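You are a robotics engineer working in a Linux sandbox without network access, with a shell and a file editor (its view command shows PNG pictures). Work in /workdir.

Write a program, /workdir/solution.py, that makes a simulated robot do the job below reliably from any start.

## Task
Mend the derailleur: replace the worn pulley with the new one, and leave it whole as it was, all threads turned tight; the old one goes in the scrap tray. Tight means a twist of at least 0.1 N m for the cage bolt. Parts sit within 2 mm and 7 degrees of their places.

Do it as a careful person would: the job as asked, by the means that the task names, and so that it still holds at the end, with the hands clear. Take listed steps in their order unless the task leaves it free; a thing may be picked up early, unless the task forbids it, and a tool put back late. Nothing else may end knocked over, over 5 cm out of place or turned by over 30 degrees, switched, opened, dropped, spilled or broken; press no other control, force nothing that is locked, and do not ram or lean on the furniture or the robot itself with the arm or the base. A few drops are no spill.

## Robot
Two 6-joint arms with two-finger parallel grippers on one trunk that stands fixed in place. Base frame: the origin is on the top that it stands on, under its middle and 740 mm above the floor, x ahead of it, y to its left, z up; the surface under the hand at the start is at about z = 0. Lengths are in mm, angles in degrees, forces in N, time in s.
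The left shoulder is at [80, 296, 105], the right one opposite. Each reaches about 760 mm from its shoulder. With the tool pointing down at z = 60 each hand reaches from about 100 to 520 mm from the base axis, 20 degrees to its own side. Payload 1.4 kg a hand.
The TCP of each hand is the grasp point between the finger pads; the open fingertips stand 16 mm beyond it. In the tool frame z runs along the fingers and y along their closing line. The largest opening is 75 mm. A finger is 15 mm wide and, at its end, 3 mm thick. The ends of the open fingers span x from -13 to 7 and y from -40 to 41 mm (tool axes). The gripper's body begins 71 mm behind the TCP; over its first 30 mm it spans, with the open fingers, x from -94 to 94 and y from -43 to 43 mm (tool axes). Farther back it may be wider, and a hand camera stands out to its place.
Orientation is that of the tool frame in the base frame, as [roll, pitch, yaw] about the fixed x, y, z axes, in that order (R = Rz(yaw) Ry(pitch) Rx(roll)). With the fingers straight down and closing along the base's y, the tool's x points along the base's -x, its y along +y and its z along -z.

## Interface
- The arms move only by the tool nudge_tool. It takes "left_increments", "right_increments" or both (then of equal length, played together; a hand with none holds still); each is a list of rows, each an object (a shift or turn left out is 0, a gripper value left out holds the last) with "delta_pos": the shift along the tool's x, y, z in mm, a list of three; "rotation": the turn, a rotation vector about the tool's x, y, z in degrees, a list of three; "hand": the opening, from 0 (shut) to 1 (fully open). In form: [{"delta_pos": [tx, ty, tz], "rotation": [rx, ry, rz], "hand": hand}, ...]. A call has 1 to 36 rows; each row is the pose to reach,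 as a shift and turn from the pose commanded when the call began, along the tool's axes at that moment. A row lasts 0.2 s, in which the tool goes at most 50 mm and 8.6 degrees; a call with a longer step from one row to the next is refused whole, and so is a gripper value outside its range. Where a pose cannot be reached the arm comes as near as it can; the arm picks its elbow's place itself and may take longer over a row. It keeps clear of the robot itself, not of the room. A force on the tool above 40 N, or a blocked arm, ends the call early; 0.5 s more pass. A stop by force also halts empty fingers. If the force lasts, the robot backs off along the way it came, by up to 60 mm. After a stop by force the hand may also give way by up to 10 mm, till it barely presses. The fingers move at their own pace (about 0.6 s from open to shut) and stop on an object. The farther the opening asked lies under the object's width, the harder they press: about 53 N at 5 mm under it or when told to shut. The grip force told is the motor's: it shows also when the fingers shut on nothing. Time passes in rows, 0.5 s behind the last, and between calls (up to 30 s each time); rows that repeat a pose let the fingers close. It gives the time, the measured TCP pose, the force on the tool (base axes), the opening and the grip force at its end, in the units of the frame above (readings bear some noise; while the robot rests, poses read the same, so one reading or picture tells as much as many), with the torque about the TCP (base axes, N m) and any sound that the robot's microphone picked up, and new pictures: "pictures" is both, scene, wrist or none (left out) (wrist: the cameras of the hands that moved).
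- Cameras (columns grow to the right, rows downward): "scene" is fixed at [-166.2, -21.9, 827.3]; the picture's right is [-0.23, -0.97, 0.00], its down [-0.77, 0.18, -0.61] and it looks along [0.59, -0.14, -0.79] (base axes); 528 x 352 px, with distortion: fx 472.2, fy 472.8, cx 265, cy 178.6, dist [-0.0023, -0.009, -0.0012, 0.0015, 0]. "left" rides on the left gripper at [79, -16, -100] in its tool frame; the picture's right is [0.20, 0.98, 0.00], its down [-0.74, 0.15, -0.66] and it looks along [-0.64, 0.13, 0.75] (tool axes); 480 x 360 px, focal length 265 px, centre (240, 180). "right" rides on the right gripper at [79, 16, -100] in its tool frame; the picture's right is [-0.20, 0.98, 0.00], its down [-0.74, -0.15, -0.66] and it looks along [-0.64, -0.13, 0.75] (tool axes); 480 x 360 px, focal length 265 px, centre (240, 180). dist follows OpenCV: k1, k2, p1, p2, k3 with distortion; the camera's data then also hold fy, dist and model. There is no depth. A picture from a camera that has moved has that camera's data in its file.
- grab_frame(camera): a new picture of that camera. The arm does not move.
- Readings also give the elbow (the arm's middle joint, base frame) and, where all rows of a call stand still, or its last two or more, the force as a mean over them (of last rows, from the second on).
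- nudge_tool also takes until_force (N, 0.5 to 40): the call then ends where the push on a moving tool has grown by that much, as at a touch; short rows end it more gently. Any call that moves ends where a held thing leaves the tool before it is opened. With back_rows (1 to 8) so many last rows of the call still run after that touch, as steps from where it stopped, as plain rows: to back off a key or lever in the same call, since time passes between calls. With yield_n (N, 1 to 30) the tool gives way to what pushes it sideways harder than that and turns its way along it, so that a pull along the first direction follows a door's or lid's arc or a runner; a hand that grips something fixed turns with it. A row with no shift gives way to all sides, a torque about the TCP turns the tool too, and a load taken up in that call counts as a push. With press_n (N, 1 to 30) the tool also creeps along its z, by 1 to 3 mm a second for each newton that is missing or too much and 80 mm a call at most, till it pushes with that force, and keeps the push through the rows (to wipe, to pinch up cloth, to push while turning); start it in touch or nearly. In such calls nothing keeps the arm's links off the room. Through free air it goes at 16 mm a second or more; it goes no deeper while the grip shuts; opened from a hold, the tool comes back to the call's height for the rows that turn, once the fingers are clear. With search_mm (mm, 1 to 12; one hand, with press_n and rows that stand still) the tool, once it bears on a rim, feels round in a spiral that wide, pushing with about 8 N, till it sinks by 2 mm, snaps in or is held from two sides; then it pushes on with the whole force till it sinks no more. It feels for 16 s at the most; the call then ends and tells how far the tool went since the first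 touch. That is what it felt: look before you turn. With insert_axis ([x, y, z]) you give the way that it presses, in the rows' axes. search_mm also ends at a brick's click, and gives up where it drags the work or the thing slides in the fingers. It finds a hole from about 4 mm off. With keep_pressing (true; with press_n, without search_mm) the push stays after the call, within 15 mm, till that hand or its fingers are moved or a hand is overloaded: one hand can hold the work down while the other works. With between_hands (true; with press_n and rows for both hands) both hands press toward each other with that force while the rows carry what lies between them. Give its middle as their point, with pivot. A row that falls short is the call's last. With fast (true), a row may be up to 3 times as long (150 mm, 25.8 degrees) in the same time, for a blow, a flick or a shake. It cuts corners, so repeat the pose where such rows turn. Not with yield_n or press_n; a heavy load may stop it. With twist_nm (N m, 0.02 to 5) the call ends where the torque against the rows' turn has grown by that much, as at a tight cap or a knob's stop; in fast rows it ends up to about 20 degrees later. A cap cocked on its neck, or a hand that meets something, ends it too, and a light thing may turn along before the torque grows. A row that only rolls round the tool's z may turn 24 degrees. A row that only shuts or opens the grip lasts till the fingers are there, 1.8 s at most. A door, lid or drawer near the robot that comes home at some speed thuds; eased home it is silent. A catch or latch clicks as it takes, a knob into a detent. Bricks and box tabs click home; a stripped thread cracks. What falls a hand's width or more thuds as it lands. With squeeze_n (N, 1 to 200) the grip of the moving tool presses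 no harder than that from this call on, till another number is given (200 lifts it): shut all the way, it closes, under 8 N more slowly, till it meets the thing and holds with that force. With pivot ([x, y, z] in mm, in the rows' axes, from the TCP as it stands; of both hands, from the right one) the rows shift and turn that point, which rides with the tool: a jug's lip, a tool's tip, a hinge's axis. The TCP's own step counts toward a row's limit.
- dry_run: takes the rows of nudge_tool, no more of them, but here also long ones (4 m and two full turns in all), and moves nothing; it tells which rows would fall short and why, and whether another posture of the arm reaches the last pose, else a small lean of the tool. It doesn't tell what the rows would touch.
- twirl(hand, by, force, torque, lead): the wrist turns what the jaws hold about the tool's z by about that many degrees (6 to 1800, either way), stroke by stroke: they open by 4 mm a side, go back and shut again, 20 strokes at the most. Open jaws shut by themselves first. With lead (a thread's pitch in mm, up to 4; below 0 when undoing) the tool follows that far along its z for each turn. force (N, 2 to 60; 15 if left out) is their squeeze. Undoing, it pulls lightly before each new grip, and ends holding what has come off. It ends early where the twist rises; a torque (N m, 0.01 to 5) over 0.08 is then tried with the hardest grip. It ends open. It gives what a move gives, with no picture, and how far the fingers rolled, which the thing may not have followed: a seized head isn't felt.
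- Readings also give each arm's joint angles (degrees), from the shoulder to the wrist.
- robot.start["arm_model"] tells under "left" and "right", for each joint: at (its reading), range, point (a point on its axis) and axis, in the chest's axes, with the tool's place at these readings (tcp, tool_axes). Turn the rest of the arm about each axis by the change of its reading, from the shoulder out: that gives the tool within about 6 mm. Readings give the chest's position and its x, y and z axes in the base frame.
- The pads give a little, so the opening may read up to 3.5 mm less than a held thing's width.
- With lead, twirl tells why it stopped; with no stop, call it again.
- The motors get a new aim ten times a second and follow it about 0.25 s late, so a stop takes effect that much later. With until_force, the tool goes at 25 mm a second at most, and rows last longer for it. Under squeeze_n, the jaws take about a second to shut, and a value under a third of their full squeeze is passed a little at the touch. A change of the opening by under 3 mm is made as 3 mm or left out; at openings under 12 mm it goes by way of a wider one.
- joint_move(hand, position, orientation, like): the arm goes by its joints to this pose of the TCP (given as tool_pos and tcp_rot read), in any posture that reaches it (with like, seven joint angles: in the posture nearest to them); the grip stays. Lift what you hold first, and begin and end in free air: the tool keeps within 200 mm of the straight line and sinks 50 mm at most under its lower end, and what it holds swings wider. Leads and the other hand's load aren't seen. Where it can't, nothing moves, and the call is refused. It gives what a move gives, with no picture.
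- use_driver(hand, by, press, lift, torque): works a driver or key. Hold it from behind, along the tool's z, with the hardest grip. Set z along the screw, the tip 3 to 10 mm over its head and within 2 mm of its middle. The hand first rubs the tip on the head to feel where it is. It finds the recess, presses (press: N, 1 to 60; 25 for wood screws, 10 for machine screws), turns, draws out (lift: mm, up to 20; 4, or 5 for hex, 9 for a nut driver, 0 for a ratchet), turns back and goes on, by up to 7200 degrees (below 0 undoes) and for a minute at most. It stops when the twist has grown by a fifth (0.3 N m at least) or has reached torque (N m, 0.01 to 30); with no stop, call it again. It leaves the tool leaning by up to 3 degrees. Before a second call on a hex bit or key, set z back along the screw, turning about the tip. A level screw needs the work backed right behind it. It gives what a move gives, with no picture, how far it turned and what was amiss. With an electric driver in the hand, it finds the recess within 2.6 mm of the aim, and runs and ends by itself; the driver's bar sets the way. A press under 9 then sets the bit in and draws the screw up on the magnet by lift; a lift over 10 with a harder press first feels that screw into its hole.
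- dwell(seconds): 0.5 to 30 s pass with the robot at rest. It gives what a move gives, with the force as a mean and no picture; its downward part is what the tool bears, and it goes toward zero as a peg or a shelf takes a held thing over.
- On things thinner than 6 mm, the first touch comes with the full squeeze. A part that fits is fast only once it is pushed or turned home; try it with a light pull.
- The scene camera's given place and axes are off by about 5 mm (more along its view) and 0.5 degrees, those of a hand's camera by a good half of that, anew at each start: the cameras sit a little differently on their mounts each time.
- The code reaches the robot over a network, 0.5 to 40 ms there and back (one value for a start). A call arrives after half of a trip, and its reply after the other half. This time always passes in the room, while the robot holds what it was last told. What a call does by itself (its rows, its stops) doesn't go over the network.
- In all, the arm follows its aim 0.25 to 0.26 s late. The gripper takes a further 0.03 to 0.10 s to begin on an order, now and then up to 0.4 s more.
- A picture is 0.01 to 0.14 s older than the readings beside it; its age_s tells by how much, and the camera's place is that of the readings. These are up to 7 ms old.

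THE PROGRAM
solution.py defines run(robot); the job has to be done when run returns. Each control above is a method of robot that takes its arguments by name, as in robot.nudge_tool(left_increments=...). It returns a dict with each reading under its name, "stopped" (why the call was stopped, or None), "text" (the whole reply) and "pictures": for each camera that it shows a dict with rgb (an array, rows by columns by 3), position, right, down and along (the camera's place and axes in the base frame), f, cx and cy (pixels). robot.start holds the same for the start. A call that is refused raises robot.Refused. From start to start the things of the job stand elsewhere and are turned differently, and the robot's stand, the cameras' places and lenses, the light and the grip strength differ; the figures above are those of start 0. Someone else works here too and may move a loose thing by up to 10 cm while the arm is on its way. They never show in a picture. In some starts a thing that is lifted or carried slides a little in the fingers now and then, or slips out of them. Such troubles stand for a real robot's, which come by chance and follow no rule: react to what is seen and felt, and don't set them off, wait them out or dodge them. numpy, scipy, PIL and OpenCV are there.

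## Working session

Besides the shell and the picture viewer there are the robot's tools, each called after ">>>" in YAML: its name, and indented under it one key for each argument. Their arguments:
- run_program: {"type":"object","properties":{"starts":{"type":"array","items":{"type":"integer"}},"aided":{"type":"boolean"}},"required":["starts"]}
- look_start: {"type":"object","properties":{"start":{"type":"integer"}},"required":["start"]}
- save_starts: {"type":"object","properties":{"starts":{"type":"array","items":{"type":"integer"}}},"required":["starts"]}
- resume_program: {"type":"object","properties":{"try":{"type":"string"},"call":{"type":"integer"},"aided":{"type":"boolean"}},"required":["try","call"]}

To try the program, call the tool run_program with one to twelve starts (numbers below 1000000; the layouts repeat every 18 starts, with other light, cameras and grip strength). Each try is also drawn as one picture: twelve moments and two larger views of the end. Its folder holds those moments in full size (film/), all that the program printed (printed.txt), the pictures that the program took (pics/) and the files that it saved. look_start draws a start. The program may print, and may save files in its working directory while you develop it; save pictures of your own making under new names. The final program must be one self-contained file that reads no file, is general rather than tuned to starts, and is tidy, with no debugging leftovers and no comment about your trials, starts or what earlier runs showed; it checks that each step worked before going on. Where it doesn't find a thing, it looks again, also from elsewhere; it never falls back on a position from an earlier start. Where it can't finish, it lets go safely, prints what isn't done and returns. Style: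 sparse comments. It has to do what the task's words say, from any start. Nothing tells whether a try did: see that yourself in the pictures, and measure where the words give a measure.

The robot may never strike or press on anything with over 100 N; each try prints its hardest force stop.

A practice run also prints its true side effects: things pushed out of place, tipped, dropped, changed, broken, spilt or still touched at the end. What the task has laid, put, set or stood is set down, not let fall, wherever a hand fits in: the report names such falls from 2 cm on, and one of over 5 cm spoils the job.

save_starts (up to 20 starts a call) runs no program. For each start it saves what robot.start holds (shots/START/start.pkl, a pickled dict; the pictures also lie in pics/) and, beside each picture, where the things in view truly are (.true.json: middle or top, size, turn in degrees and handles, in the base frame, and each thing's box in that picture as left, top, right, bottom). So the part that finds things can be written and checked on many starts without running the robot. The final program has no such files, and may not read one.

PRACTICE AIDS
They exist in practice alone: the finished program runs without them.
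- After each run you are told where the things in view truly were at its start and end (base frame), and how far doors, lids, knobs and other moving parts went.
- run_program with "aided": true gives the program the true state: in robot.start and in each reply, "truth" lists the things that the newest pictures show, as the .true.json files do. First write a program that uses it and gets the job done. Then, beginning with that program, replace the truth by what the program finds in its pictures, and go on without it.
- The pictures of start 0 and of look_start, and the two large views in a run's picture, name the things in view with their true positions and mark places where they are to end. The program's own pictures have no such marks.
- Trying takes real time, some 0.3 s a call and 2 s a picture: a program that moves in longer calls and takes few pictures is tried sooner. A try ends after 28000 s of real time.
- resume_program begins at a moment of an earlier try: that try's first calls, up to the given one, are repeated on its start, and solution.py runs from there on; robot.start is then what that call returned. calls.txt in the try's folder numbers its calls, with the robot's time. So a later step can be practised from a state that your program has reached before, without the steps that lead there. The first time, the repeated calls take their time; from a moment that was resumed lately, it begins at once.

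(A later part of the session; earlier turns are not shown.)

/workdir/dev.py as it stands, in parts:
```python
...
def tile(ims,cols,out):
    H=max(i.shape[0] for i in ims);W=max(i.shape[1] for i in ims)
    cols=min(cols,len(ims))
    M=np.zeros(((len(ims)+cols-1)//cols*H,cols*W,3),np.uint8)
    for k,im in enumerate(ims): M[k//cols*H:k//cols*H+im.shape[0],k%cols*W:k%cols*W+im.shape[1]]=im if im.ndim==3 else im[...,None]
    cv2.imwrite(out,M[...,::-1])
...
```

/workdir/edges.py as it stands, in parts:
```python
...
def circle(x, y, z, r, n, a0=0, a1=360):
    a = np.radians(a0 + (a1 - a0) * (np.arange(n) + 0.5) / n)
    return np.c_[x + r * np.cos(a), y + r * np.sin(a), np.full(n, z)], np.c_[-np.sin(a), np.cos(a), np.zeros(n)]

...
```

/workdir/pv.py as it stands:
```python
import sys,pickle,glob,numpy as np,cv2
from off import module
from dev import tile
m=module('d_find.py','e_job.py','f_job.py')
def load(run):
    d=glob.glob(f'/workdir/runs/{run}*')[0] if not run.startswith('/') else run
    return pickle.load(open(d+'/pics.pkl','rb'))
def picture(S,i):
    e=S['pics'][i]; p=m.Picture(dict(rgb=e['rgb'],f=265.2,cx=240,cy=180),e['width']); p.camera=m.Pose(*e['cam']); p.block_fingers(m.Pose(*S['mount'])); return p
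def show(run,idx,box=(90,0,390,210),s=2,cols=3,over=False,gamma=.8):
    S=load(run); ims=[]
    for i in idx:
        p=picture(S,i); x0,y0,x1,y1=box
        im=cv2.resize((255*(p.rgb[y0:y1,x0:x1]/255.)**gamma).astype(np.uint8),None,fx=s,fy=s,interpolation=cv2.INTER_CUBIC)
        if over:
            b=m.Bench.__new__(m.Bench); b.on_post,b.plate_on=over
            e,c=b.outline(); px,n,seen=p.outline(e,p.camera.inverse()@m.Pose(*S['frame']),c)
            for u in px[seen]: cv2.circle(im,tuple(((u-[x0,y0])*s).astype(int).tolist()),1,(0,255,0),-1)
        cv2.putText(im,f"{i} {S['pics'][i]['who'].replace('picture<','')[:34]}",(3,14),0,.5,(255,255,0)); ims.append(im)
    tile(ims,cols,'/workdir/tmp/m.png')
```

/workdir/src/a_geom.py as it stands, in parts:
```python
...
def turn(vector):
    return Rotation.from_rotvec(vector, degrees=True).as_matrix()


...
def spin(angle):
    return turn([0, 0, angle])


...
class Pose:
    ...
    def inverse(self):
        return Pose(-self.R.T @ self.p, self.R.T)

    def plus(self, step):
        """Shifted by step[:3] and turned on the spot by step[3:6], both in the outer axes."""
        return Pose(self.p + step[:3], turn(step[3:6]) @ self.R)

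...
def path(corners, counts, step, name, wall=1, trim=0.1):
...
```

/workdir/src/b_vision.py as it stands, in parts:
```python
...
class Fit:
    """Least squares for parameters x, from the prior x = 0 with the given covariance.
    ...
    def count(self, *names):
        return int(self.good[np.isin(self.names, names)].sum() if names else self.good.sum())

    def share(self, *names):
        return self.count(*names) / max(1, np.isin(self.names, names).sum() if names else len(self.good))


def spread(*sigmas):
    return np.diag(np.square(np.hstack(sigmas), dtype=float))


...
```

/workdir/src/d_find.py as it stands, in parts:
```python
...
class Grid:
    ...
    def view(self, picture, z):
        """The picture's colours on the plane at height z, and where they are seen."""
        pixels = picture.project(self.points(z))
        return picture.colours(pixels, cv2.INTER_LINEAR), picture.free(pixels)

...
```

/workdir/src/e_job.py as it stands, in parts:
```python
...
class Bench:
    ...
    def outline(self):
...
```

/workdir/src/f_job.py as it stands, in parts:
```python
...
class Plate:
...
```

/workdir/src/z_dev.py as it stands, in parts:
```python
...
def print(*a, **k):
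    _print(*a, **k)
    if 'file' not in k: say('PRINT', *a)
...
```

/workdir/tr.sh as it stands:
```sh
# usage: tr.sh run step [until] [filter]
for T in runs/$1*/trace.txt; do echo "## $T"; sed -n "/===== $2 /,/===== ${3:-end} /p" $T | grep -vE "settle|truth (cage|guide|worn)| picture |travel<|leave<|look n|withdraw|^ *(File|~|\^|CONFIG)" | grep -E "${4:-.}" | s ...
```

>>> run_program:
  starts: [54,55,57,64,69,63]
  aided: true

```text
start 54: the program ran to its end; ended at 1021 s after 836 calls; force stops 0; side effects: none; picture: runs/044_start54/film.png
truly, at the start (base frame, mm): guide pulley middle [341.0, -203.0, 67.0], turned -45.0 degrees; new pulley middle [472.0, -211.0, 5.0], turned -21.0 degrees; cage plate middle [366.0, -228.0, 80.0], turned -45.0 degrees; cage bolt middle [341.0, -202.0, 75.0], turned -45.0 degrees; cage bolt middle [392.0, -253.0, 75.0], turned -45.0 degrees; worn pulley middle [392.0, -254.0, 67.0], turned -45.0 degrees; scrap tray top [225.0, -30.0, 4.0], turned -45.0 degrees; derailleur parts board middle [539.0, -408.0, 26.0], turned -22.0 degrees; hex driver middle [619.0, -397.0, 84.0], turned -22.0 degrees; derailleur leaflet middle [624.0, -85.0, 133.0], turned -55.0 degrees; scrap tray middle [225.0, -30.0, 13.0], turned -45.0 degrees
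truly, at the end (base frame, mm): guide pulley middle [341.0, -203.0, 67.0], turned -45.0 degrees; new pulley middle [392.0, -253.0, 67.0], turned -19.0 degrees; cage plate middle [366.0, -227.0, 80.0], turned -46.0 degrees; cage bolt middle [341.0, -202.0, 75.0], turned -137.0 degrees; cage bolt middle [392.0, -253.0, 75.0], turned -171.0 degrees; worn pulley middle [224.0, -27.0, 9.0], turned 14.0 degrees; scrap tray top [225.0, -30.0, 4.0], turned -45.0 degrees; derailleur parts board middle [539.0, -408.0, 26.0], turned -22.0 degrees; scrap tray middle [225.0, -30.0, 13.0], turned -45.0 degrees; hex driver middle [619.0, -397.0, 84.0], turned -22.0 degrees; derailleur leaflet middle [624.0, -85.0, 133.0], turned -55.0 degrees
A cage bolt holds a twist of 0.17 N m.
A cage bolt holds a twist of 0.17 N m.
ran through

start 55: the program ran to its end; ended at 1064 s after 849 calls; force stops 0; side effects: none; picture: runs/044_start55/film.png
truly, at the start (base frame, mm): guide pulley middle [341.0, -203.0, 67.0], turned -45.0 degrees; new pulley middle [360.0, -281.0, 5.0], turned -11.0 degrees; cage plate middle [366.0, -228.0, 80.0], turned -45.0 degrees; cage bolt middle [341.0, -202.0, 75.0], turned -45.0 degrees; cage bolt middle [392.0, -253.0, 75.0], turned -45.0 degrees; worn pulley middle [392.0, -254.0, 67.0], turned -45.0 degrees; scrap tray top [225.0, -30.0, 4.0], turned -45.0 degrees; derailleur parts board middle [564.0, -419.0, 26.0], turned -66.0 degrees; hex driver middle [629.0, -467.0, 84.0], turned -66.0 degrees; scrap tray middle [225.0, -30.0, 13.0], turned -45.0 degrees; derailleur leaflet middle [567.0, 33.0, 133.0], turned -36.0 degrees
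truly, at the end (base frame, mm): guide pulley middle [341.0, -203.0, 67.0], turned -45.0 degrees; new pulley middle [392.0, -253.0, 67.0], turned 4.0 degrees; cage plate middle [366.0, -228.0, 80.0], turned -45.0 degrees; cage bolt middle [341.0, -202.0, 75.0], turned -63.0 degrees; cage bolt middle [392.0, -253.0, 75.0], turned -148.0 degrees; worn pulley middle [226.0, -30.0, 9.0], turned 15.0 degrees; scrap tray top [225.0, -30.0, 4.0], turned -45.0 degrees; derailleur parts board middle [564.0, -419.0, 26.0], turned -66.0 degrees; scrap tray middle [225.0, -30.0, 13.0], turned -45.0 degrees; derailleur leaflet middle [567.0, 33.0, 133.0], turned -36.0 degrees
Setback: the new pulley isn't where it was.
A cage bolt holds a twist of 0.18 N m.
A cage bolt holds a twist of 0.14 N m.
ran through

start 57: the program ran to its end; ended at 1012 s after 781 calls; force stops 0; side effects: none; picture: runs/044_start57/film.png
truly, at the start (base frame, mm): guide pulley middle [341.0, -273.0, 67.0], turned -45.0 degrees; new pulley middle [492.0, -462.0, 16.0], turned -62.0 degrees; cage plate middle [366.0, -298.0, 80.0], turned -45.0 degrees; cage bolt middle [341.0, -273.0, 75.0], turned -45.0 degrees; cage bolt middle [392.0, -324.0, 75.0], turned -45.0 degrees; worn pulley middle [392.0, -324.0, 67.0], turned -45.0 degrees; derailleur parts board middle [618.0, -437.0, 26.0], turned -30.0 degrees; scrap tray middle [225.0, -100.0, 13.0], turned -45.0 degrees; hex driver middle [698.0, -438.0, 84.0], turned -30.0 degrees; derailleur leaflet middle [566.0, -1.0, 133.0], turned -52.0 degrees
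truly, at the end (base frame, mm): guide pulley middle [341.0, -273.0, 67.0], turned -45.0 degrees; new pulley middle [392.0, -325.0, 67.0], turned -109.0 degrees; cage plate middle [366.0, -299.0, 80.0], turned -46.0 degrees; cage bolt middle [341.0, -273.0, 75.0], turned -113.0 degrees; worn pulley middle [231.0, -106.0, 9.0], turned 23.0 degrees; scrap tray top [225.0, -100.0, 4.0], turned -45.0 degrees; scrap tray middle [225.0, -100.0, 13.0], turned -45.0 degrees; derailleur leaflet middle [566.0, -1.0, 133.0], turned -52.0 degrees; derailleur parts board middle [618.0, -437.0, 26.0], turned -30.0 degrees; hex driver middle [699.0, -438.0, 84.0], turned -30.0 degrees
A cage bolt holds a twist of 0.15 N m.
A cage bolt holds a twist of 0.16 N m.
ran through

start 64: the program ran to its end; ended at 1056 s after 865 calls; force stops 0; side effects: none; picture: runs/044_start64/film.png
truly, at the start (base frame, mm): guide pulley middle [270.0, -273.0, 67.0], turned -45.0 degrees; new pulley middle [503.0, -437.0, 17.0], turned -10.0 degrees; cage plate middle [296.0, -298.0, 80.0], turned -45.0 degrees; cage bolt middle [270.0, -273.0, 75.0], turned -45.0 degrees; cage bolt middle [321.0, -324.0, 75.0], turned -45.0 degrees; worn pulley middle [321.0, -324.0, 67.0], turned -45.0 degrees; scrap tray top [154.0, -100.0, 4.0], turned -45.0 degrees; derailleur parts board middle [516.0, -416.0, 26.0], turned -47.0 degrees; hex driver middle [592.0, -440.0, 84.0], turned -47.0 degrees; derailleur leaflet middle [377.0, -40.0, 133.0], turned -44.0 degrees; scrap tray middle [154.0, -100.0, 13.0], turned -45.0 degrees
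truly, at the end (base frame, mm): guide pulley middle [270.0, -273.0, 67.0], turned -45.0 degrees; new pulley middle [321.0, -323.0, 67.0], turned 12.0 degrees; cage plate middle [295.0, -299.0, 80.0], turned -45.0 degrees; cage bolt middle [270.0, -273.0, 75.0], turned -174.0 degrees; cage bolt middle [321.0, -324.0, 75.0], turned -118.0 degrees; worn pulley middle [161.0, -94.0, 9.0], turned 32.0 degrees; scrap tray top [154.0, -100.0, 4.0], turned -45.0 degrees; derailleur parts board middle [516.0, -416.0, 26.0], turned -47.0 degrees; derailleur leaflet middle [377.0, -40.0, 133.0], turned -44.0 degrees; scrap tray middle [154.0, -100.0, 13.0], turned -45.0 degrees; hex driver middle [592.0, -440.0, 84.0], turned -47.0 degrees
Setback: the new pulley slipped out of the fingers.
Setback: the new pulley slipped out of the fingers.
A cage bolt holds a twist of 0.17 N m.
A cage bolt holds a twist of 0.17 N m.
ran through

start 69: the program ran to its end; ended at 907 s after 765 calls; force stops 0; side effects: none; picture: runs/044_start69/film.png
truly, at the start (base frame, mm): guide pulley middle [377.0, -238.0, 67.0], turned -45.0 degrees; new pulley middle [618.0, -342.0, 17.0], turned 154.0 degrees; cage plate middle [402.0, -263.0, 80.0], turned -45.0 degrees; cage bolt middle [376.0, -238.0, 75.0], turned -45.0 degrees; cage bolt middle [427.0, -288.0, 75.0], turned -45.0 degrees; worn pulley middle [427.0, -289.0, 67.0], turned -45.0 degrees; scrap tray top [260.0, -65.0, 4.0], turned -45.0 degrees; derailleur parts board middle [629.0, -331.0, 26.0], turned -41.0 degrees; scrap tray middle [260.0, -65.0, 13.0], turned -45.0 degrees; hex driver middle [709.0, -347.0, 84.0], turned -41.0 degrees; derailleur leaflet middle [600.0, 29.0, 133.0],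 turned -52.0 degrees
truly, at the end (base frame, mm): guide pulley middle [377.0, -238.0, 67.0], turned -47.0 degrees; new pulley middle [426.0, -288.0, 67.0], turned 167.0 degrees; cage plate middle [402.0, -264.0, 80.0], turned 135.0 degrees; cage bolt middle [427.0, -288.0, 79.0], turned 45.0 degrees; cage bolt middle [442.0, -251.0, 15.0], turned -124.0 degrees; worn pulley middle [266.0, -66.0, 9.0], turned 15.0 degrees; scrap tray top [260.0, -65.0, 4.0], turned -45.0 degrees; scrap tray middle [260.0, -65.0, 13.0], turned -45.0 degrees; derailleur parts board middle [629.0, -331.0, 26.0], turned -41.0 degrees; derailleur leaflet middle [600.0, 29.0, 133.0], turned -52.0 degrees; hex driver middle [709.0, -347.0, 84.0], turned -41.0 degrees
Setback: the cage plate didn't go home.
Setback: the cage plate didn't go home.
Setback: a cage bolt doesn't stand in its bore.
Setback: the cage plate wasn't found.
Setback: the cage plate wasn't found.
Setback: the cage plate wasn't found.
Setback: the cage plate wasn't found.
FAILED in putting the cage plate back call 764 Trouble('gave up')

start 63: the program ran to its end; ended at 1043 s after 818 calls; force stops 0; side effects: none; picture: runs/044_start63/film.png
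truly, at the start (base frame, mm): guide pulley middle [270.0, -273.0, 67.0], turned -45.0 degrees; new pulley middle [482.0, -320.0, 5.0], turned -40.0 degrees; cage plate middle [296.0, -298.0, 80.0], turned -45.0 degrees; cage bolt middle [270.0, -273.0, 75.0], turned -45.0 degrees; cage bolt middle [321.0, -324.0, 75.0], turned -45.0 degrees; worn pulley middle [321.0, -324.0, 67.0], turned -45.0 degrees; scrap tray top [154.0, -100.0, 4.0], turned -45.0 degrees; derailleur parts board middle [409.0, -526.0, 26.0], turned -73.0 degrees; hex driver middle [468.0, -581.0, 84.0], turned -73.0 degrees; derailleur leaflet middle [514.0, -10.0, 133.0], turned -49.0 degrees; scrap tray middle [154.0, -100.0, 13.0], turned -45.0 degrees
truly, at the end (base frame, mm): guide pulley middle [270.0, -273.0, 67.0], turned -45.0 degrees; new pulley middle [321.0, -324.0, 67.0], turned -37.0 degrees; cage plate middle [296.0, -299.0, 80.0], turned -46.0 degrees; cage bolt middle [270.0, -273.0, 75.0], turned -159.0 degrees; cage bolt middle [321.0, -324.0, 75.0], turned -177.0 degrees; worn pulley middle [159.0, -91.0, 9.0], turned 31.0 degrees; scrap tray top [154.0, -100.0, 4.0], turned -45.0 degrees; derailleur parts board middle [409.0, -526.0, 26.0], turned -73.0 degrees; hex driver middle [468.0, -581.0, 84.0], turned -73.0 degrees; scrap tray middle [154.0, -100.0, 13.0], turned -45.0 degrees; derailleur leaflet middle [514.0, -10.0, 133.0], turned -49.0 degrees
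A cage bolt holds a twist of 0.17 N m.
A cage bolt holds a twist of 0.15 N m.
ran through
```

```bash
cd /workdir; sed -n "/===== 3 /,/===== 4 /p;/===== 6 /,/wasn't found/p" runs/044_start69/trace.txt | grep -vE "settle|picture |travel<|leave<|put_on 1 " | sed 's/go<move<//; s/  */ /g; s/\[ /[/g; s/<return_plate//; s/Mz [-0-9.]* //; s/ g [0-9.]* / /' | cut -c1-140 | head -170
```

```text
===== 3 taking the cage plate off after call 287 266
 look n 87 0.67 corr [0.5 1.3 -0.3 -0. -0.3 0.1] at [49.1 -79.8 141.4 1. -0.1 43.3]
 free_spot n 87 0.67 [41.9 -88.1 0. ] axis [0. 0.] yaw 50.2
 look n 100 0.76 corr [0.5 0.7 0.1 -0.1 -0. 0.1] at [38. -0.5 107.4 0.2 -0.2 -0.1]
293 364s move<servo<lift_plate<remove_plate 1 [35.7 0.3 87.9 0.1 0. -0.1] F [3.0, -0.7, 1.4] w 15.0 
 look n 89 0.75 corr [-0.1 -0.3 0.1 -0.1 0.1 -0. ] at [36.4 -0.3 88.7 -0.2 -0.1 -0.4]
301 370s move<grip_and_lift<lift_plate<remove_plate 5 [36.1 0.7 76.4 0.2 -0. 0.1] F [1.0, -2.2, 2.5] w 15.0 
302 371s shift<grip_and_lift<lift_plate<remove_plate 1 [36.4 0.3 76.5 0.1 -0. -0.1] F [0.0, 0.0, 0.7] w 15.0 
303 373s fingers<grip_and_lift<lift_plate<remove_plate 3 [35.7 0.3 77. 0.1 0.1 -0. ] F [0.1, 0.0, 0.9] w 4.0 
304 376s shift<grip_and_lift<lift_plate<remove_plate 12 [35.5 0.3 96.8 -0.2 0.3 0.1] F [-0.2, 0.1, 0.4] w 4.0 
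 truth guide pulley [-0.7 -0.7 67. ] -45.0 0
 truth cage plate [35.4 0. 100. ] -45.0 0
 truth cage bolt [0. 0. 95.] -120.0 0
 truth cage bolt [72.1 0. 94. ] -81.0 0
 fit_part n 26 0.84 plate in hand [-0.3 0.4 0.5] axis [0.6 0. ] 179.4
 plan [41.7 -88.5 3.5] axis [0.6 0.1] yaw 15.1
309 381s move<set_down<lay_aside<remove_plate 7 [41.5 -90.4 48.8 -0.1 0.5 14.9] F [1.0, -0.8, 0.2] w 4.0 
310 383s move<set_down<lay_aside<remove_plate 5 [42.3 -89.7 12.9 -0.2 0.9 14.9] F [0.6, 1.0, 0.3] w 4.0 
311 385s move<set_down<lay_aside<remove_plate 8 [42. -88.8 3.9 -0.1 0.7 14.9] F [0.0, 0.2, 4.5] w 4.0 
312 386s fingers<release<set_down<lay_aside<remove_plate 3 [41.8 -88.7 3.3 -0.2 0.7 14.9] F [0.6, -0.4, 3.7] w 14.1 
313 388s shift<set_down<lay_aside<remove_plate 5 [40.4 -90. 10.8 -0.5 1.1 14.9] F [-0.5, -0.8, -0.4] w 14.1 
===== 4 scrapping the worn pulley after call 313 290
===== 6 putting the cage plate back after call 440 395
 plan [42.2 -88.4 3.3] axis [0. 0.] yaw 15.5
 fit_part n 66 1.0 plate [41.5 -90.3 4.2] axis [0.9 0.2] yaw 14.7
 plan [41.5 -90.3 4.2] axis [0. 0.] yaw 14.7
446 528s move<take 5 [40.6 -91.8 49.4 -0.1 0.3 14.5] F [1.4, 0.3, 1.3] w 59.8 
 fit_part n 64 1.0 plate [42. -89.6 3.5] axis [0.4 0.3] yaw 15.0
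451 531s move<take 3 [40.8 -89.6 15.9 -0.3 0.5 15. ] F [2.3, -1.2, 0.1] w 13.9 
 fit_part n 32 0.91 plate [42.1 -89.5 3.3] axis [0.3 -0. ] yaw 15.0
454 533s move<take 1 [41.1 -89.1 7. 0. 0.2 15. ] F [1.6, -0.5, 0.6] w 13.9 
 fit_part n 29 0.94 plate [42. -89.4 3.3] axis [0.4 -0. ] yaw 14.9
462 539s move<grip_and_lift<take 5 [42.1 -89.4 3.1 0.1 0.3 14.7] F [1.5, -0.5, 3.3] w 13.9 
463 540s shift<grip_and_lift<take 1 [42. -89.5 3.2 0.1 0.3 14.7] F [0.7, -0.4, 3.1] w 13.9 
464 541s fingers<grip_and_lift<take 3 [41.1 -89.5 3.2 -0. 0.4 14.8] F [-0.4, -0.8, 1.9] w 4.0 
465 544s shift<grip_and_lift<take 12 [40. -89.8 20. -0.6 1.1 14.8] F [0.9, -0.6, -1.4] w 4.0 
 truth cage plate [40.3 -89.8 23. ] -30.0 1
 truth cage bolt [6.4 -98.3 18. ] -105.0 1
 truth cage bolt [77.8 -79.2 17. ] -66.0 1
 fit_part n 27 0.93 plate in hand [-0.9 0.3 0.1] axis [0.3 -0. ] 179.6
 truth cage plate [36.8 -1.4 109. ] -45.0 0
 truth cage bolt [2.1 -0.7 103. ] -120.0 0
 truth cage bolt [75.7 -0.7 103. ] -81.0 0
 fit_part n 19 0.66 plate None
 fit_part n 29 0.83 plate in hand [-1.5 0.9 -2.2] axis [9. 1.] 178.0
 look n 48 0.71 corr [0.4 -0.7 0.6 -0.1 -0.1 -0.2] at [36.6 -0.4 105.5 -0.3 0.2 -0.6]
471 550s move<servo<put_on 2 [33.8 -0.3 87. 1.2 9.5 -1.7] F [-2.8, 0.4, -1.3] w 4.0 ['heard: thud']
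 truth cage plate [35.4 -1.4 89. ] -47.0 9
 truth cage bolt [-2.1 0.7 90. ] -121.0 9
 truth cage bolt [55.2 36.8 15. ] -124.0 180
 fit_part n 30 0.88 plate in hand [-1.2 0.8 -2.3] axis [8.7 0.9] 178.0
 look n 48 0.74 corr [1.1 0.7 0.6 -0.3 -0.2 0.1] at [34.6 -0.5 86.5 1.2 8.7 -2. ]
479 555s move<servo<put_on 1 [34.2 -0.3 86.2 1.3 8.6 -1.9] F [1.0, 0.3, 0.9] w 4.0 
 truth cage plate [35.4 -1.4 89. ] -46.0 9
 truth cage bolt [-2.8 0. 89. ] -121.0 9
 fit_part n 28 0.82 plate in hand [-1.3 0.9 -2.2] axis [8.8 0.9] 178.0
 look n 51 0.75 corr [0.9 0.5 0.8 -0.1 -0.1 -0. ] at [34.5 -0.9 86.3 1.5 8.9 -1.8]
499 572s move<put_on 1 [33.3 0.3 80.4 1.1 9.2 -1.8] F [-2.7, 0.3, 8.3] w 4.0 
500 572s move<put_on 1 [33.1 0.2 80.2 1.2 9.1 -1.8] F [1.1, -0.6, 9.4] w 4.0 
501 573s move<put_on 1 [32.7 0.1 79.9 1.5 8.8 -1.8] F [1.9, -0.7, 9.6] w 4.0 
502 574s move<put_on 1 [33.3 -0.5 79.8 1.6 8.7 -1.9] F [1.8, -0.2, 10.2] w 4.0 
503 574s move<put_on 1 [34.2 -1.3 79.8 1.6 8.9 -2. ] F [-0.8, 0.3, 8.3] w 4.0 
504 575s move<put_on 1 [33.7 -0.2 79.9 1.4 9.1 -1.9] F [-0.3, 0.3, 10.1] w 4.0 
505 576s move<put_on 1 [33.9 -0.3 79.9 1.3 9.2 -1.9] F [-1.0, -0.2, 9.5] w 4.0 
512 582s move<put_on 6 [34.1 -0.7 79.1 2. 8.6 -1.7] F [0.2, 0.0, 14.4] w 4.0 
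513 590s wiggle<put_on 36 [33.3 -1. 78.6 1.8 9.6 -2.2] F [-0.1, -0.8, 11.5] w 4.0 
514 591s move<put_on 4 [33.1 -0.8 78.5 1.9 9.5 -2.2] F [4.5, -2.5, 15.7] w 4.0 
515 599s wiggle<put_on 36 [33.6 -1.1 78.4 2. 9.3 -2.1] F [-0.9, -0.2, 10.9] w 4.0 
516 600s move<put_on 4 [33.5 -1. 78.1 1.9 9.4 -2.1] F [2.8, -0.2, 15.4] w 4.0 
517 608s wiggle<put_on 36 [33.4 -0.9 78.3 2. 9.4 -2.3] F [1.4, -1.4, 13.0] w 4.0 
518 609s move<put_on 4 [33.2 -1.1 78. 2. 9.4 -2.3] F [-1.0, -0.9, 13.7] w 4.0 
519 617s wiggle<put_on 36 [33.2 -1.2 78.4 1.9 9.7 -2.7] F [2.7, -2.0, 12.0] w 4.0 
520 619s move<put_on 4 [33.3 -1.3 78.3 2.1 9.5 -2.6] F [4.2, -2.9, 16.1] w 4.0 
521 622s move<put_on 12 [32.8 -2.3 78.3 0.1 9.9 -2.3] F [1.8, -0.3, 5.2] w 4.0 
PRINT Setback: the cage plate didn't go home.
 truth guide pulley [0. 0. 67.] -47.0 0
 truth cage plate [36.1 -4.9 106. ] -47.0 3
 truth cage bolt [0. -1.4 99. ] -123.0 3
 fit_part n 29 0.74 plate in hand [-1.9 1.3 -1.1] axis [10.4 0.5] 178.5
 look n 42 0.58 corr [0.6 -1.2 1.4 -0.1 -0.4 0.2] at [34.8 -4.7 105. 1. 8.4 -1.6]
526 625s move<servo<put_on 1 [34.6 -1.2 87.4 1.2 9. -1.9] F [0.2, -0.3, 0.8] w 4.0 
 truth cage plate [36.8 -1.4 90. ] -47.0 3
 truth cage bolt [0.7 2.1 82. ] -123.0 2
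 fit_part n 30 0.77 plate in hand [-1.7 1.2 -1.3] axis [10.4 0.5] 178.7
 look n 40 0.58 corr [-0. -1.6 1.2 0. -0.2 0.1] at [35.8 -1.6 88.4 1.4 8.7 -1.7]
529 627s move<servo<put_on 1 [35.1 -1.1 85.2 1.4 8.7 -1.7] F [0.7, 0.8, 0.2] w 4.0 
 truth cage plate [35.4 0. 86. ] -48.0 3
 truth cage bolt [2.1 3.5 82. ] -122.0 12
 fit_part n 21 0.58 plate None
 fit_part n 33 0.82 plate in hand [-1.6 0.4 -2.2] axis [18.3 -0.7] 179.3
 look n 36 0.54 corr [0.7 -1.5 1. 0. -0.3 0.2] at [34.3 -0. 84.7 1.2 8.9 -2.1]
544 640s move<put_on 1 [31.2 -0.5 83.3 2.1 16. -0.5] F [-0.2, -1.6, 9.4] w 4.0 ['right hand out of reach, approached as far as the arm can: 
545 640s move<put_on 1 [31.5 -0.4 83.1 2.2 16. -0.5] F [0.7, -0.6, 11.2] w 4.0 ['right hand out of reach, approached as far as the arm can: 
546 641s move<put_on 1 [31. -0.5 82.9 2.1 16.1 -0.5] F [0.8, -0.8, 10.5] w 4.0 
547 642s move<put_on 1 [31.5 -1.4 82.5 2.2 16.1 -0.5] F [1.1, -0.9, 10.2] w 4.0 
548 642s move<put_on 1 [32.4 -1.7 82.1 2.8 16.7 -0.5] F [3.1, 0.3, 10.9] w 4.0 
549 643s move<put_on 1 [31.9 -1.2 82.1 2.6 16.9 -0.5] F [-0.4, -1.0, 10.0] w 4.0 
550 644s move<put_on 1 [31.1 -0.4 81.9 2.5 17. -0.4] F [0.0, -1.1, 10.1] w 4.0 
557 650s move<put_on 6 [30.7 -0.6 80.4 1.5 17.6 -1. ] F [2.3, -1.4, 15.5] w 4.0 
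558 651s wiggle<put_on 36 [30.5 -0.9 80.7 2. 17.6 -0.9] F [3.3, -2.2, 15.3] w 4.0 ['right hand out of reach, approached as far as the arm ca
559 653s move<put_on 5 [31. -0.6 80.2 1.6 18. -0.9] F [2.5, -1.5, 16.2] w 4.0 
560 655s wiggle<put_on 36 [29.2 -2.1 80.6 1.6 18.8 -0.9] F [1.7, -1.7, 16.0] w 4.0 ['right hand out of reach, approached as far as the arm c
561 657s move<put_on 5 [29.1 -2. 80.4 1. 19.2 -0.9] F [0.6, -0.3, 15.9] w 4.0 
562 658s wiggle<put_on 36 [29.3 -2.5 80.6 1.3 19.4 -0.7] F [0.4, 0.7, 14.7] w 4.0 ['right hand out of reach, approached as far as the arm ca
563 660s move<put_on 5 [29.2 -2.3 80.3 1.3 19.5 -0.5] F [1.2, -0.6, 15.1] w 4.0 
564 662s wiggle<put_on 36 [29.3 -3.4 80.8 1.5 20.3 0.3] F [2.1, -1.0, 16.3] w 4.0 ['right hand out of reach, approached as far as the arm ca
565 663s move<put_on 6 [29.4 -3.5 80.5 0.9 21.1 0.3] F [0.3, 0.8, 17.1] w 4.0 
566 665s move<put_on 11 [29.6 -3.7 80.7 0.8 21.1 0.3] F [0.7, -0.1, 15.3] w 4.0 ['right hand out of reach, approached as far as the arm can:
PRINT Setback: the cage plate didn't go home.
 truth cage plate [33.9 -2.8 105. ] 134.0 3
 truth cage bolt [71.4 -2.1 97. ] 45.0 3
 fit_part n 39 1.0 plate in hand [-2.9 0.5 -1.5] axis [19.9 -1. ] 179.8
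 look n 65 0.78 corr [-0.3 -2. -0.4 0.3 0.1 -0.1] at [38.2 -2.1 103. 0.2 -17.6 179. ]
572 674s move<servo<put_on 1 [39.1 -1.4 88.5 0.4 -19.9 179.6] F [2.1, 1.8, 0.4] w 4.0 
 truth cage plate [35.4 0. 91. ] 135.0 2
 truth cage bolt [73.5 1.4 85. ] 46.0 2
 fit_part n 39 1.0 plate in hand [-3. 0.6 -1. ] axis [20.8 -1.1] 179.5
 look n 65 0.76 corr [0.1 -0.1 0. 0.1 0.1 0.1] at [39.6 0.4 88.8 0.9 -19.7 179.8]
578 678s move<servo<put_on 1 [38.9 0.5 86.6 0.8 -19.9 179.4] F [1.7, -0.2, 1.4] w 4.0 
 truth cage plate [36.1 -0.7 88. ] 135.0 1
 truth cage bolt [72.8 0.7 82. ] 46.0 2
 fit_part n 39 1.0 plate in hand [-3. 0.5 -1.1] axis [20.7 -1.2] 179.7
 look n 66 0.8 corr [0.1 -1.5 -0.2 0.2 0.1 -0. ] at [40.1 -0.4 86.4 0.8 -19.9 179.3]
590 688s move<put_on 1 [40.5 1.6 81.6 0.8 -20. 179.4] F [-1.2, -0.6, 0.3] w 4.0 
591 689s move<put_on 1 [39.1 2.6 81.8 0.8 -20.1 179.3] F [-0.3, -0.1, 0.3] w 4.0 
592 689s move<put_on 1 [38.4 2. 81.6 0.9 -20. 179.3] F [1.1, 0.2, 0.9] w 4.0 
593 690s move<put_on 1 [38.4 0.3 81.7 1. -20.1 179.3] F [0.2, 0.6, -0.4] w 4.0 
594 691s move<put_on 1 [39.9 -0.5 81.6 0.8 -20.1 179.4] F [-1.9, -1.0, -0.7] w 4.0 
595 692s move<put_on 1 [40.5 -0.8 80.7 0.7 -20. 179.4] F [-1.3, -0.9, 0.0] w 4.0 
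596 692s move<put_on 1 [40. 0.2 79.9 0.3 -19.7 179.6] F [-1.3, 0.1, 0.1] w 4.0 
600 696s move<put_on 7 [39.6 0.2 78.5 1.1 -20.4 179.3] F [-0.7, 1.3, 2.9] w 4.0 
601 704s wiggle<put_on 36 [40. -0.7 78.4 0.9 -20.7 179.3] F [-0.4, -0.8, 0.9] w 4.0 
602 705s move<put_on 3 [40.1 -0.7 78.2 0.9 -20.7 179.2] F [-0.2, 0.1, 2.2] w 4.0 
603 713s wiggle<put_on 36 [40.1 -0.1 78.3 1.1 -20.6 179.2] F [-0.7, -0.3, 0.8] w 4.0 
604 714s move<put_on 3 [40.5 -0.3 78.2 1. -20.6 179.3] F [-1.4, -0.5, 3.2] w 4.0 
605 722s wiggle<put_on 36 [40.3 -0.2 78.4 1. -20.6 179.2] F [-0.4, -1.1, -0.3] w 4.0 
606 723s move<put_on 3 [40.7 -0.5 78.1 1.1 -20.6 179.3] F [-2.9, -0.1, 2.2] w 4.0 
607 731s wiggle<put_on 36 [40.3 0.1 78.2 0.9 -20.4 179.4] F [-0.5, 0.1, 1.9] w 4.0 
608 732s move<put_on 4 [40.3 0. 78.1 1.1 -20.5 179.2] F [-1.2, 0.5, 5.0] w 4.0 
609 734s fingers<release<put_on 3 [40.6 1. 78.5 1.3 -20.5 179.1] F [-0.7, -0.5, 1.2] w 14.1 
610 735s shift<put_on 5 [38.7 -0.2 88.9 0.5 -19.6 179.4] F [0.0, -0.8, -0.7] w 14.1 
 truth cage plate [36.1 -0.7 80. ] 135.0 0
 truth cage bolt [70.7 0. 79. ] 45.0 0
 look n 64 0.54 corr [0.7 -1.2 0.8 -0.2 -0.2 0.1] at [-0.6 -1.2 105.9 0.1 0.2 178. ]
615 739s move<servo<come_to_bolt<find_bolt 1 [0.8 -1.7 87.1 -0.5 0.1 177.3] F [1.4, 0.0, 0.8] w 20.9 
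 look n 61 0.54 corr [0.6 -0.8 0.8 -0.3 -0. 0. ] at [1. -0.2 89.2 -0.2 -0.3 177.2]
 gauge n 4 0.17 expected 5.12 now 5.0
 look n 55 0.45 corr [0.4 0.6 -0.4 -0.2 -0.1 0.3] at [-1.2 0.4 105.8 -0.2 0.4 55.3]
623 747s move<servo<come_to_bolt<find_bolt 1 [0.8 -1.2 85.4 -0.1 0.2 55.3] F [1.5, -0.1, 0.9] w 20.9 
 look n 46 0.44 corr [0.4 0.5 -0.1 0.1 -0.1 0.3] at [0.4 -0.1 88.1 -0. 0.3 55.1]
 gauge n 3 0.12 expected 5.0 now 5.0
 look n 64 0.53 corr [0.3 0.1 0.6 -0.3 0.1 0.2] at [0.4 -0.2 104.4 -0. 0.3 177. ]
634 757s move<servo<come_to_bolt<find_bolt 1 [0.6 -0.4 87.4 0.1 -0. 177.1] F [0.0, 0.8, 0.4] w 20.9 
 look n 52 0.48 corr [0.1 0.1 0.4 -0.2 0. 0.3] at [0. -0.3 87.9 -0.2 -0.1 176.8]
 gauge n 3 0.12 expected 5.0 now 5.0
PRINT Setback: a cage bolt doesn't stand in its bore.
640 761s fingers<get_clear 3 [-0.4 -0.1 87.8 -0.2 -0.1 176.9] F [0.2, -0.4, 0.9] w 20.9 
 look n 68 0.62 corr [0.2 0.5 -0.2 -0. -0.1 0.3] at [-40.5 -21.6 147.9 4.2 -1.9 65.8]
 fit_part n 21 0.54 plate None
 look n 54 0.64 corr [0.7 1.1 -0. -0. -0.1 0.2] at [-12.5 -102. 149.6 0.1 -0. 50.5]
 fit_part n 16 0.48 plate None
 look n 74 0.73 corr [-0.9 -0.6 0.5 -0.1 0.1 -0.3] at [17. 1.4 210.1 16.7 -10.8 58. ]
 fit_part n 34 0.83 plate None
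 look n 63 0.58 corr [-0.1 0.3 0. 0.2 0.1 0.2] at [73.2 -114.4 152.4 3.2 -4. 35.6]
 fit_part n 29 0.62 plate None
 look n 45 0.73 corr [-0.6 -0.5 -0.1 0. 0.1 -0.2] at [92.5 -60.7 209.1 12.9 -14.7 40.9]
 fit_part n 22 1.0 plate None
 look n 44 0.66 corr [0.2 -1.1 -0.2 -0.1 -0.3 -0.2] at [-107.5 -56.9 148.7 0.4 -0.3 77. ]
 fit_part n 16 0.28 plate None
 look n 66 0.57 corr [1. 0.6 -0.4 -0.1 -0.4 0.3] at [-67. -112.4 151.8 0.4 -0.9 61.2]
```

```bash
cd /workdir; grep -n "picture" runs/044_start69/trace.txt | grep -E "take<return|put_on<return|look<put_on" | sed -n '1,14p' | cut -c1-100; cat > tmp/a10.py <<'EOF'
import sys; sys.path.insert(0,'/workdir')
from pv import *
np.set_printoptions(suppress=True,precision=1,linewidth=200)
S=load('044_start69'); F=m.Pose(*S['frame']); mount=m.Pose(*S['mount']); ims=[]
idx=[k for k,e in enumerate(S['pics']) if 'grip_and_lift<take<return' in e['who']][0]
def H(p,ax,yaw): return m.Pose(p,m.turn([-ax[1],ax[0],0])@np.diag([-1,1,-1.])@m.spin(180-yaw)) 
held=m.Pose([-.9,.3,.1],np.diag([-1,1,-1.]))
for i,hs in ((idx,[held]),(idx+1,[held]),(idx+1,[m.Pose(R=m.turn([0,a,0]))@held for a in (-12,12)]),(idx+2,[held])):
    p=picture(S,i); view=mount.inverse(); best=None
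    for g in hs:
        big=len(hs)>1; play=np.array(m.Plate.play)*(3 if big else 1)
        fit=m.Fit(lambda x:[(p,m.PLATE,view@g.plus(x),())],m.spread(play),10 if big else 2)
        if best is None or fit.count()>best[0].count(): best=fit,g
    fit,g=best
    px,n,seen=p.outline(m.PLATE,view@g.plus(fit.x))
    x0,y0=130,50; s=4
    im=cv2.resize((255*(p.rgb[y0:y0+130,x0:x0+160]/255.)**.8).astype(np.uint8),None,fx=s,fy=s,interpolation=cv2.INTER_CUBIC)
    for u,ok in zip(px[seen],list(fit.good)+[0]*9): cv2.circle(im,tuple(((u-[x0,y0])*s).astype(int).tolist()),2,(0,255,0) if ok else (255,0,255),-1)
    print(fit.count(),fit.share(),fit.x); ims.append(im)
tile(ims,2,'/workdir/tmp/m.png')
EOF
python3 tmp/a10.py
```

```text
575:422 picture 66 picture<look<put_on<fit_new
611:444 picture 70 picture<approach<take<return_plate
619:450 picture 71 picture<take<return_plate
623:453 picture 72 picture<take<return_plate
629:458 picture 73 picture<take<return_plate
638:466 picture 74 picture<grip_and_lift<take<return_plate
646:470 picture 75 picture<look<put_on<return_plate
660:478 picture 76 picture<look<servo<put_on<return_plate
673:486 picture 77 picture<look<servo<put_on<return_plate
717:525 picture 78 picture<look<put_on<return_plate
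725:528 picture 79 picture<look<servo<put_on<return_plate
732:531 picture 80 picture<look<servo<put_on<return_plate
778:571 picture 81 picture<look<put_on<return_plate
788:577 picture 82 picture<look<servo<put_on<return_plate
28 0.9655172413793104 [-0.  -0.   0.1 -0.1 -0.3 -0.4]
19 0.6551724137931034 [ 0.   0.1  0.1  0.2 -0.2 -0.5]
28 0.8235294117647058 [-0.7  0.6 -2.   1.3  3.2 -1.8]
26 0.896551724137931 [-0.2  0.1  0.4 -0.1 -0.5 -0.9]
```

View /workdir/tmp/m.png

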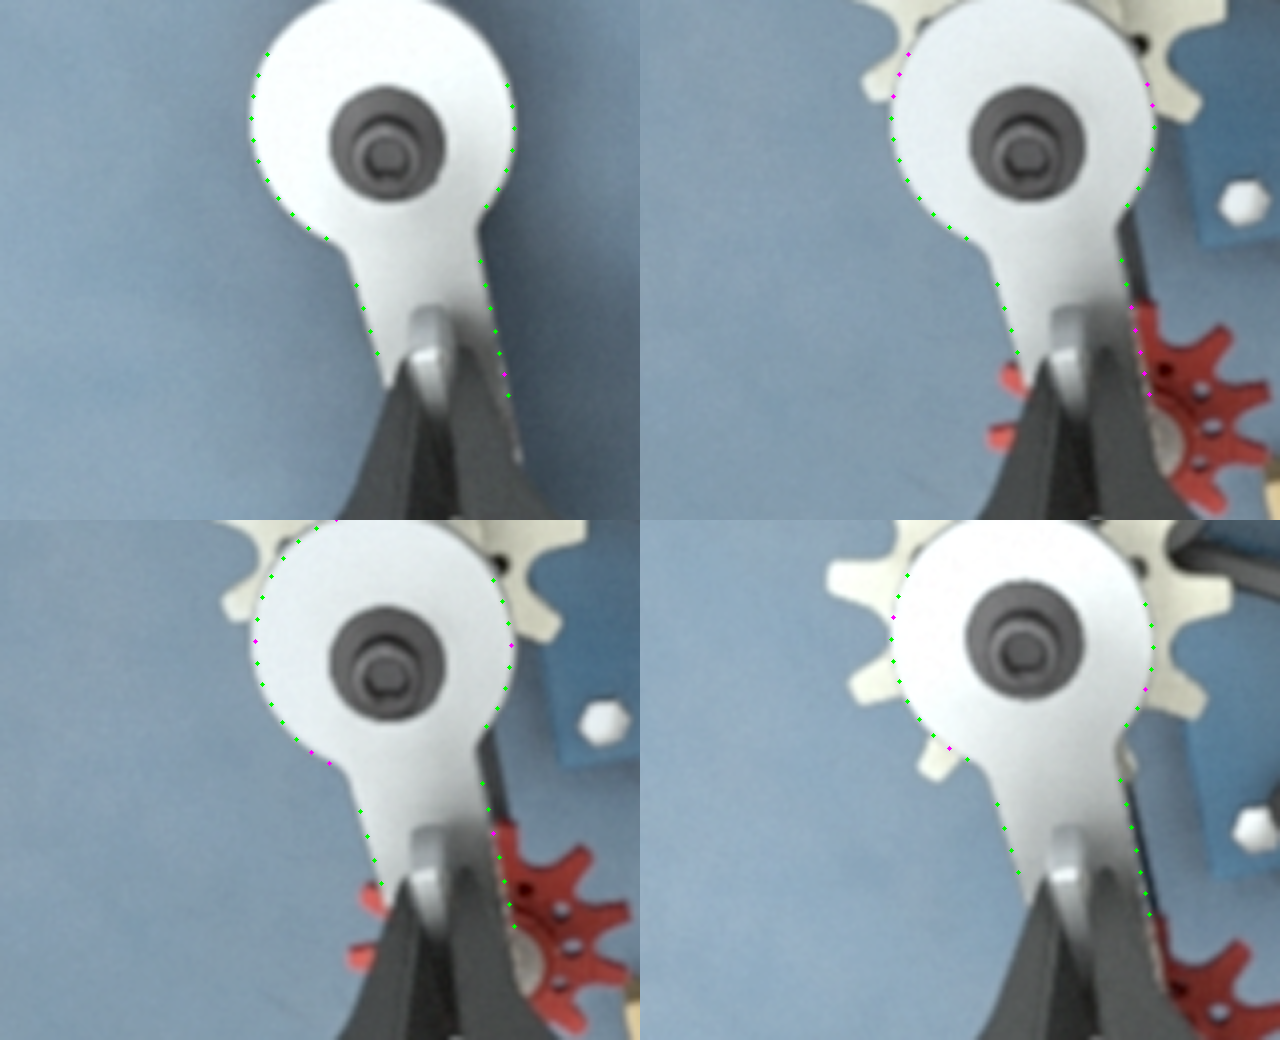

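```bash
cd /workdir; cat > tmp/a11.py <<'EOF'
import sys,glob; sys.path.insert(0,'/workdir')
from pv import *
np.set_printoptions(suppress=True,precision=1,linewidth=200)
# true pose of carried things relative to the hand, picture by picture
for d in sorted(glob.glob('runs/03[349]*')+glob.glob('runs/04*')):
    try: S=load('/workdir/'+d)
    except Exception: continue
    mount=m.Pose(*S['mount']); base={}; out=[]
    for k,e in enumerate(S['pics']):
        if not e['truth'] or not(2<e['width']<24): base={}; continue
        hand=m.Pose(*e['cam'])@mount.inverse()
        for t in e['truth']:
            if t['name'] not in('cage plate','new pulley','worn pulley'): continue
            if (t['name']=='cage plate')!=(e['width']<6): continue
            if not any(w in e['who'] for w in('grip_and_lift','put_on','way_to_tray','free_spot')): continue
            rel=hand.inverse()(t['centre'])
            if np.linalg.norm(rel)>15: continue
            if 'grip_and_lift' in e['who'] or t['name'] not in base: base[t['name']]=(rel,t['tilt'],hand.tilt)
            b=base[t['name']]
            if np.linalg.norm(rel-b[0])>3.5 or abs(abs(t['tilt']-hand.tilt)-abs(b[1]-b[2]))>3.5: out.append((k,t['name'][:5],(rel-b[0]).round(1).tolist(),t['tilt'],round(hand.tilt)))
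    if out: print(d[5:],out[:4])
EOF
python3 tmp/a11.py; grep -h "plate in hand\|plate None" runs/03[349]*/trace.txt runs/04[1-3]*/trace.txt runs/044_start{54,55,57,63,64}/trace.txt | awk '{print $4, ($6=="None")}' | sort | uniq -c | awk '{printf "%s:%s%s ", $2, $1, ($3?"N":"")}'
```

```text
033_start10 [(50, 'worn ', [6.0, 7.8, -0.2], 0, 0)]
033_start12 [(48, 'worn ', [5.1, 7.8, 0.1], 0, 0), (56, 'new p', [-4.8, -1.4, 3.0], 30, 1), (62, 'new p', [3.6, 1.5, -0.5], 1, 0), (63, 'new p', [3.3, 2.1, -1.5], 1, 1)]
033_start15 [(52, 'worn ', [17.2, -8.3, 0.5], 1, 1), (86, 'cage ', [10.3, -0.9, 0.5], 1, 1), (87, 'cage ', [9.9, -0.1, 0.7], 1, 1), (88, 'cage ', [10.3, -0.2, 0.9], 1, 2)]
033_start2 [(56, 'new p', [-6.5, -7.2, -0.8], 1, 1), (57, 'new p', [-7.5, -6.7, -0.6], 1, 1), (58, 'new p', [-7.4, -7.1, -1.2], 1, 1), (59, 'new p', [-6.7, -6.4, -0.4], 1, 1)]
033_start3 [(48, 'worn ', [12.0, -4.5, 0.1], 0, 0), (55, 'new p', [1.3, 6.3, -5.8], 1, 1), (56, 'new p', [0.9, 6.5, -5.4], 1, 2), (57, 'new p', [1.6, 5.8, -6.3], 1, 2)]
033_start4 [(49, 'worn ', [5.0, 3.8, -0.2], 1, 1), (56, 'new p', [-0.5, -4.5, -1.9], 25, 0)]
034_start10 [(53, 'worn ', [-2.6, 5.1, -1.3], 1, 2), (60, 'new p', [-6.4, 6.0, -1.3], 0, 0), (61, 'new p', [-7.4, 6.3, -0.8], 0, 1), (62, 'new p', [-6.7, 6.3, -1.2], 1, 1)]
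034_start11 [(55, 'new p', [0.8, 3.9, -2.7], 35, 0)]
034_start12 [(48, 'worn ', [5.3, 8.0, -1.0], 0, 0), (61, 'new p', [3.5, 2.8, -1.5], 1, 1), (62, 'new p', [4.0, 2.2, -0.9], 1, 0), (63, 'new p', [4.1, 2.2, -1.0], 1, 1)]
034_start15 [(52, 'worn ', [16.5, -7.0, 1.0], 0, 1)]
034_start16 [(49, 'worn ', [7.3, 2.2, 0.3], 1, 1), (56, 'new p', [8.7, 3.4, -0.7], 1, 0), (57, 'new p', [8.5, 3.5, -1.2], 1, 0), (58, 'new p', [9.3, 3.3, -0.4], 1, 1)]
034_start2 [(56, 'new p', [-6.5, -9.0, -0.3], 0, 0), (57, 'new p', [-6.3, -8.8, -0.7], 1, 0), (58, 'new p', [-6.5, -9.1, -0.3], 2, 1)]
039_start23 [(48, 'worn ', [-2.7, -3.4, -0.1], 0, 1)]
039_start25 [(48, 'worn ', [0.7, -5.2, 0.7], 0, 0)]
039_start28 [(51, 'worn ', [5.3, 6.1, 0.2], 0, 1)]
039_start29 [(57, 'new p', [-0.1, 3.7, -1.3], 24, 0)]
039_start30 [(48, 'worn ', [5.6, 8.4, 0.0], 1, 1), (65, 'new p', [3.1, 2.6, -0.4], 1, 0), (66, 'new p', [3.6, 3.1, -0.6], 1, 1), (67, 'new p', [3.0, 2.7, -1.1], 1, 1)]
039_start33 [(52, 'worn ', [17.6, -6.8, -0.2], 1, 1), (82, 'cage ', [11.4, 0.8, 0.6], 1, 0), (83, 'cage ', [11.2, 0.9, -0.3], 1, 0), (84, 'cage ', [11.2, 1.3, 0.5], 0, 0)]
039_start34 [(48, 'worn ', [7.6, 3.8, 0.7], 0, 0), (55, 'new p', [8.8, 2.6, -1.5], 1, 1), (56, 'new p', [8.2, 2.7, -1.5], 1, 0), (57, 'new p', [7.9, 2.2, -1.4], 1, 1)]
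041_start33 [(5, 'cage ', [10.7, -0.2, 0.5], 0, 0), (6, 'cage ', [10.9, -0.1, 0.1], 1, 0), (7, 'cage ', [11.1, 0.1, 0.5], 1, 1), (22, 'cage ', [1.9, 12.2, 0.7], 2, 1)]
042_start34 [(22, 'cage ', [2.5, -4.7, -0.1], 1, 1), (23, 'cage ', [2.9, -4.3, 0.0], 0, 0), (24, 'cage ', [2.0, -4.2, 0.6], 1, 0), (39, 'cage ', [3.5, -4.1, -0.9], 0, 0)]
043_start40 [(48, 'worn ', [4.6, 2.3, 0.5], 0, 0)]
043_start42 [(48, 'worn ', [10.0, 0.6, -0.2], 0, 0), (55, 'new p', [4.7, 0.2, 0.4], 1, 0), (56, 'new p', [4.3, 0.1, 0.3], 1, 0), (57, 'new p', [4.4, -0.1, 0.5], 1, 0)]
043_start44 [(55, 'new p', [-2.1, -5.2, -0.3], 1, 1), (56, 'new p', [-2.0, -5.5, 0.3], 1, 1), (57, 'new p', [-1.7, -5.4, -0.3], 1, 1), (64, 'cage ', [-4.6, 4.0, -0.0], 0, 0)]
043_start45 [(49, 'worn ', [11.3, 2.0, -0.5], 1, 0), (65, 'cage ', [-5.9, 0.5, 0.1], 0, 0), (66, 'cage ', [-6.2, 1.2, -0.8], 0, 0), (67, 'cage ', [-6.3, 1.3, -0.6], 1, 0)]
043_start49 [(48, 'worn ', [12.5, -3.1, 0.7], 0, 0), (55, 'new p', [2.7, 5.7, -0.3], 1, 0), (56, 'new p', [2.9, 5.7, 0.0], 1, 1), (57, 'new p', [3.0, 5.6, 0.0], 1, 1)]
043_start50 [(48, 'worn ', [4.7, -5.8, 0.1], 4, 5)]
044_start54 [(48, 'worn ', [13.0, 3.0, 2.0], 1, 0), (55, 'new p', [-0.2, -4.8, -1.8], 0, 0), (56, 'new p', [0.3, -4.3, -2.0], 1, 0), (57, 'new p', [0.1, -4.5, -1.9], 1, 1)]
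044_start55 [(48, 'worn ', [11.1, 3.4, -0.8], 1, 1), (58, 'new p', [4.5, -0.4, -0.9], 1, 1), (59, 'new p', [4.6, -0.1, -1.5], 1, 2), (60, 'new p', [4.2, -0.0, -1.2], 1, 2)]
044_start57 [(48, 'worn ', [11.9, -3.4, -0.3], 0, 1), (55, 'new p', [4.6, 1.8, -6.5], 0, 1), (56, 'new p', [4.4, 2.4, -6.2], 0, 2), (57, 'new p', [4.2, 2.0, -6.7], 1, 2)]
044_start63 [(49, 'worn ', [12.2, 3.6, -0.1], 0, 0), (65, 'cage ', [3.1, -2.5, 0.6], 0, 0), (66, 'cage ', [3.1, -2.2, 0.8], 0, 0)]
044_start64 [(49, 'worn ', [6.6, 7.0, 0.7], 0, 1)]
044_start69 [(53, 'worn ', [17.2, -8.7, 0.3], 0, 1), (75, 'cage ', [10.7, 0.4, -0.3], 0, 0), (76, 'cage ', [10.7, 0.3, 1.1], 9, 9), (77, 'cage ', [10.7, 0.8, 1.0], 9, 9)]
0.0:5N 0.36:1N 0.37:1N 0.38:1N 0.39:1N 0.43:1N 0.46:1N 0.58:1N 0.7:3N 0.71:2 0.72:1N 0.73:3 0.74:4 0.75:1 0.76:2 0.77:4 0.78:3 0.78:1N 0.79:2N 0.8:2 0.81:11 0.82:1 0.82:1N 0.83:4 0.83:2N 0.84:8 0.86:3 0.87:11 0.88:2 0.89:1 0.9:21 0.9:1N 0.91:12 0.92:1 0.93:16 0.94:5 0.95:12 0.96:7 0.97:22 1.0:56 1.0:5N 
```

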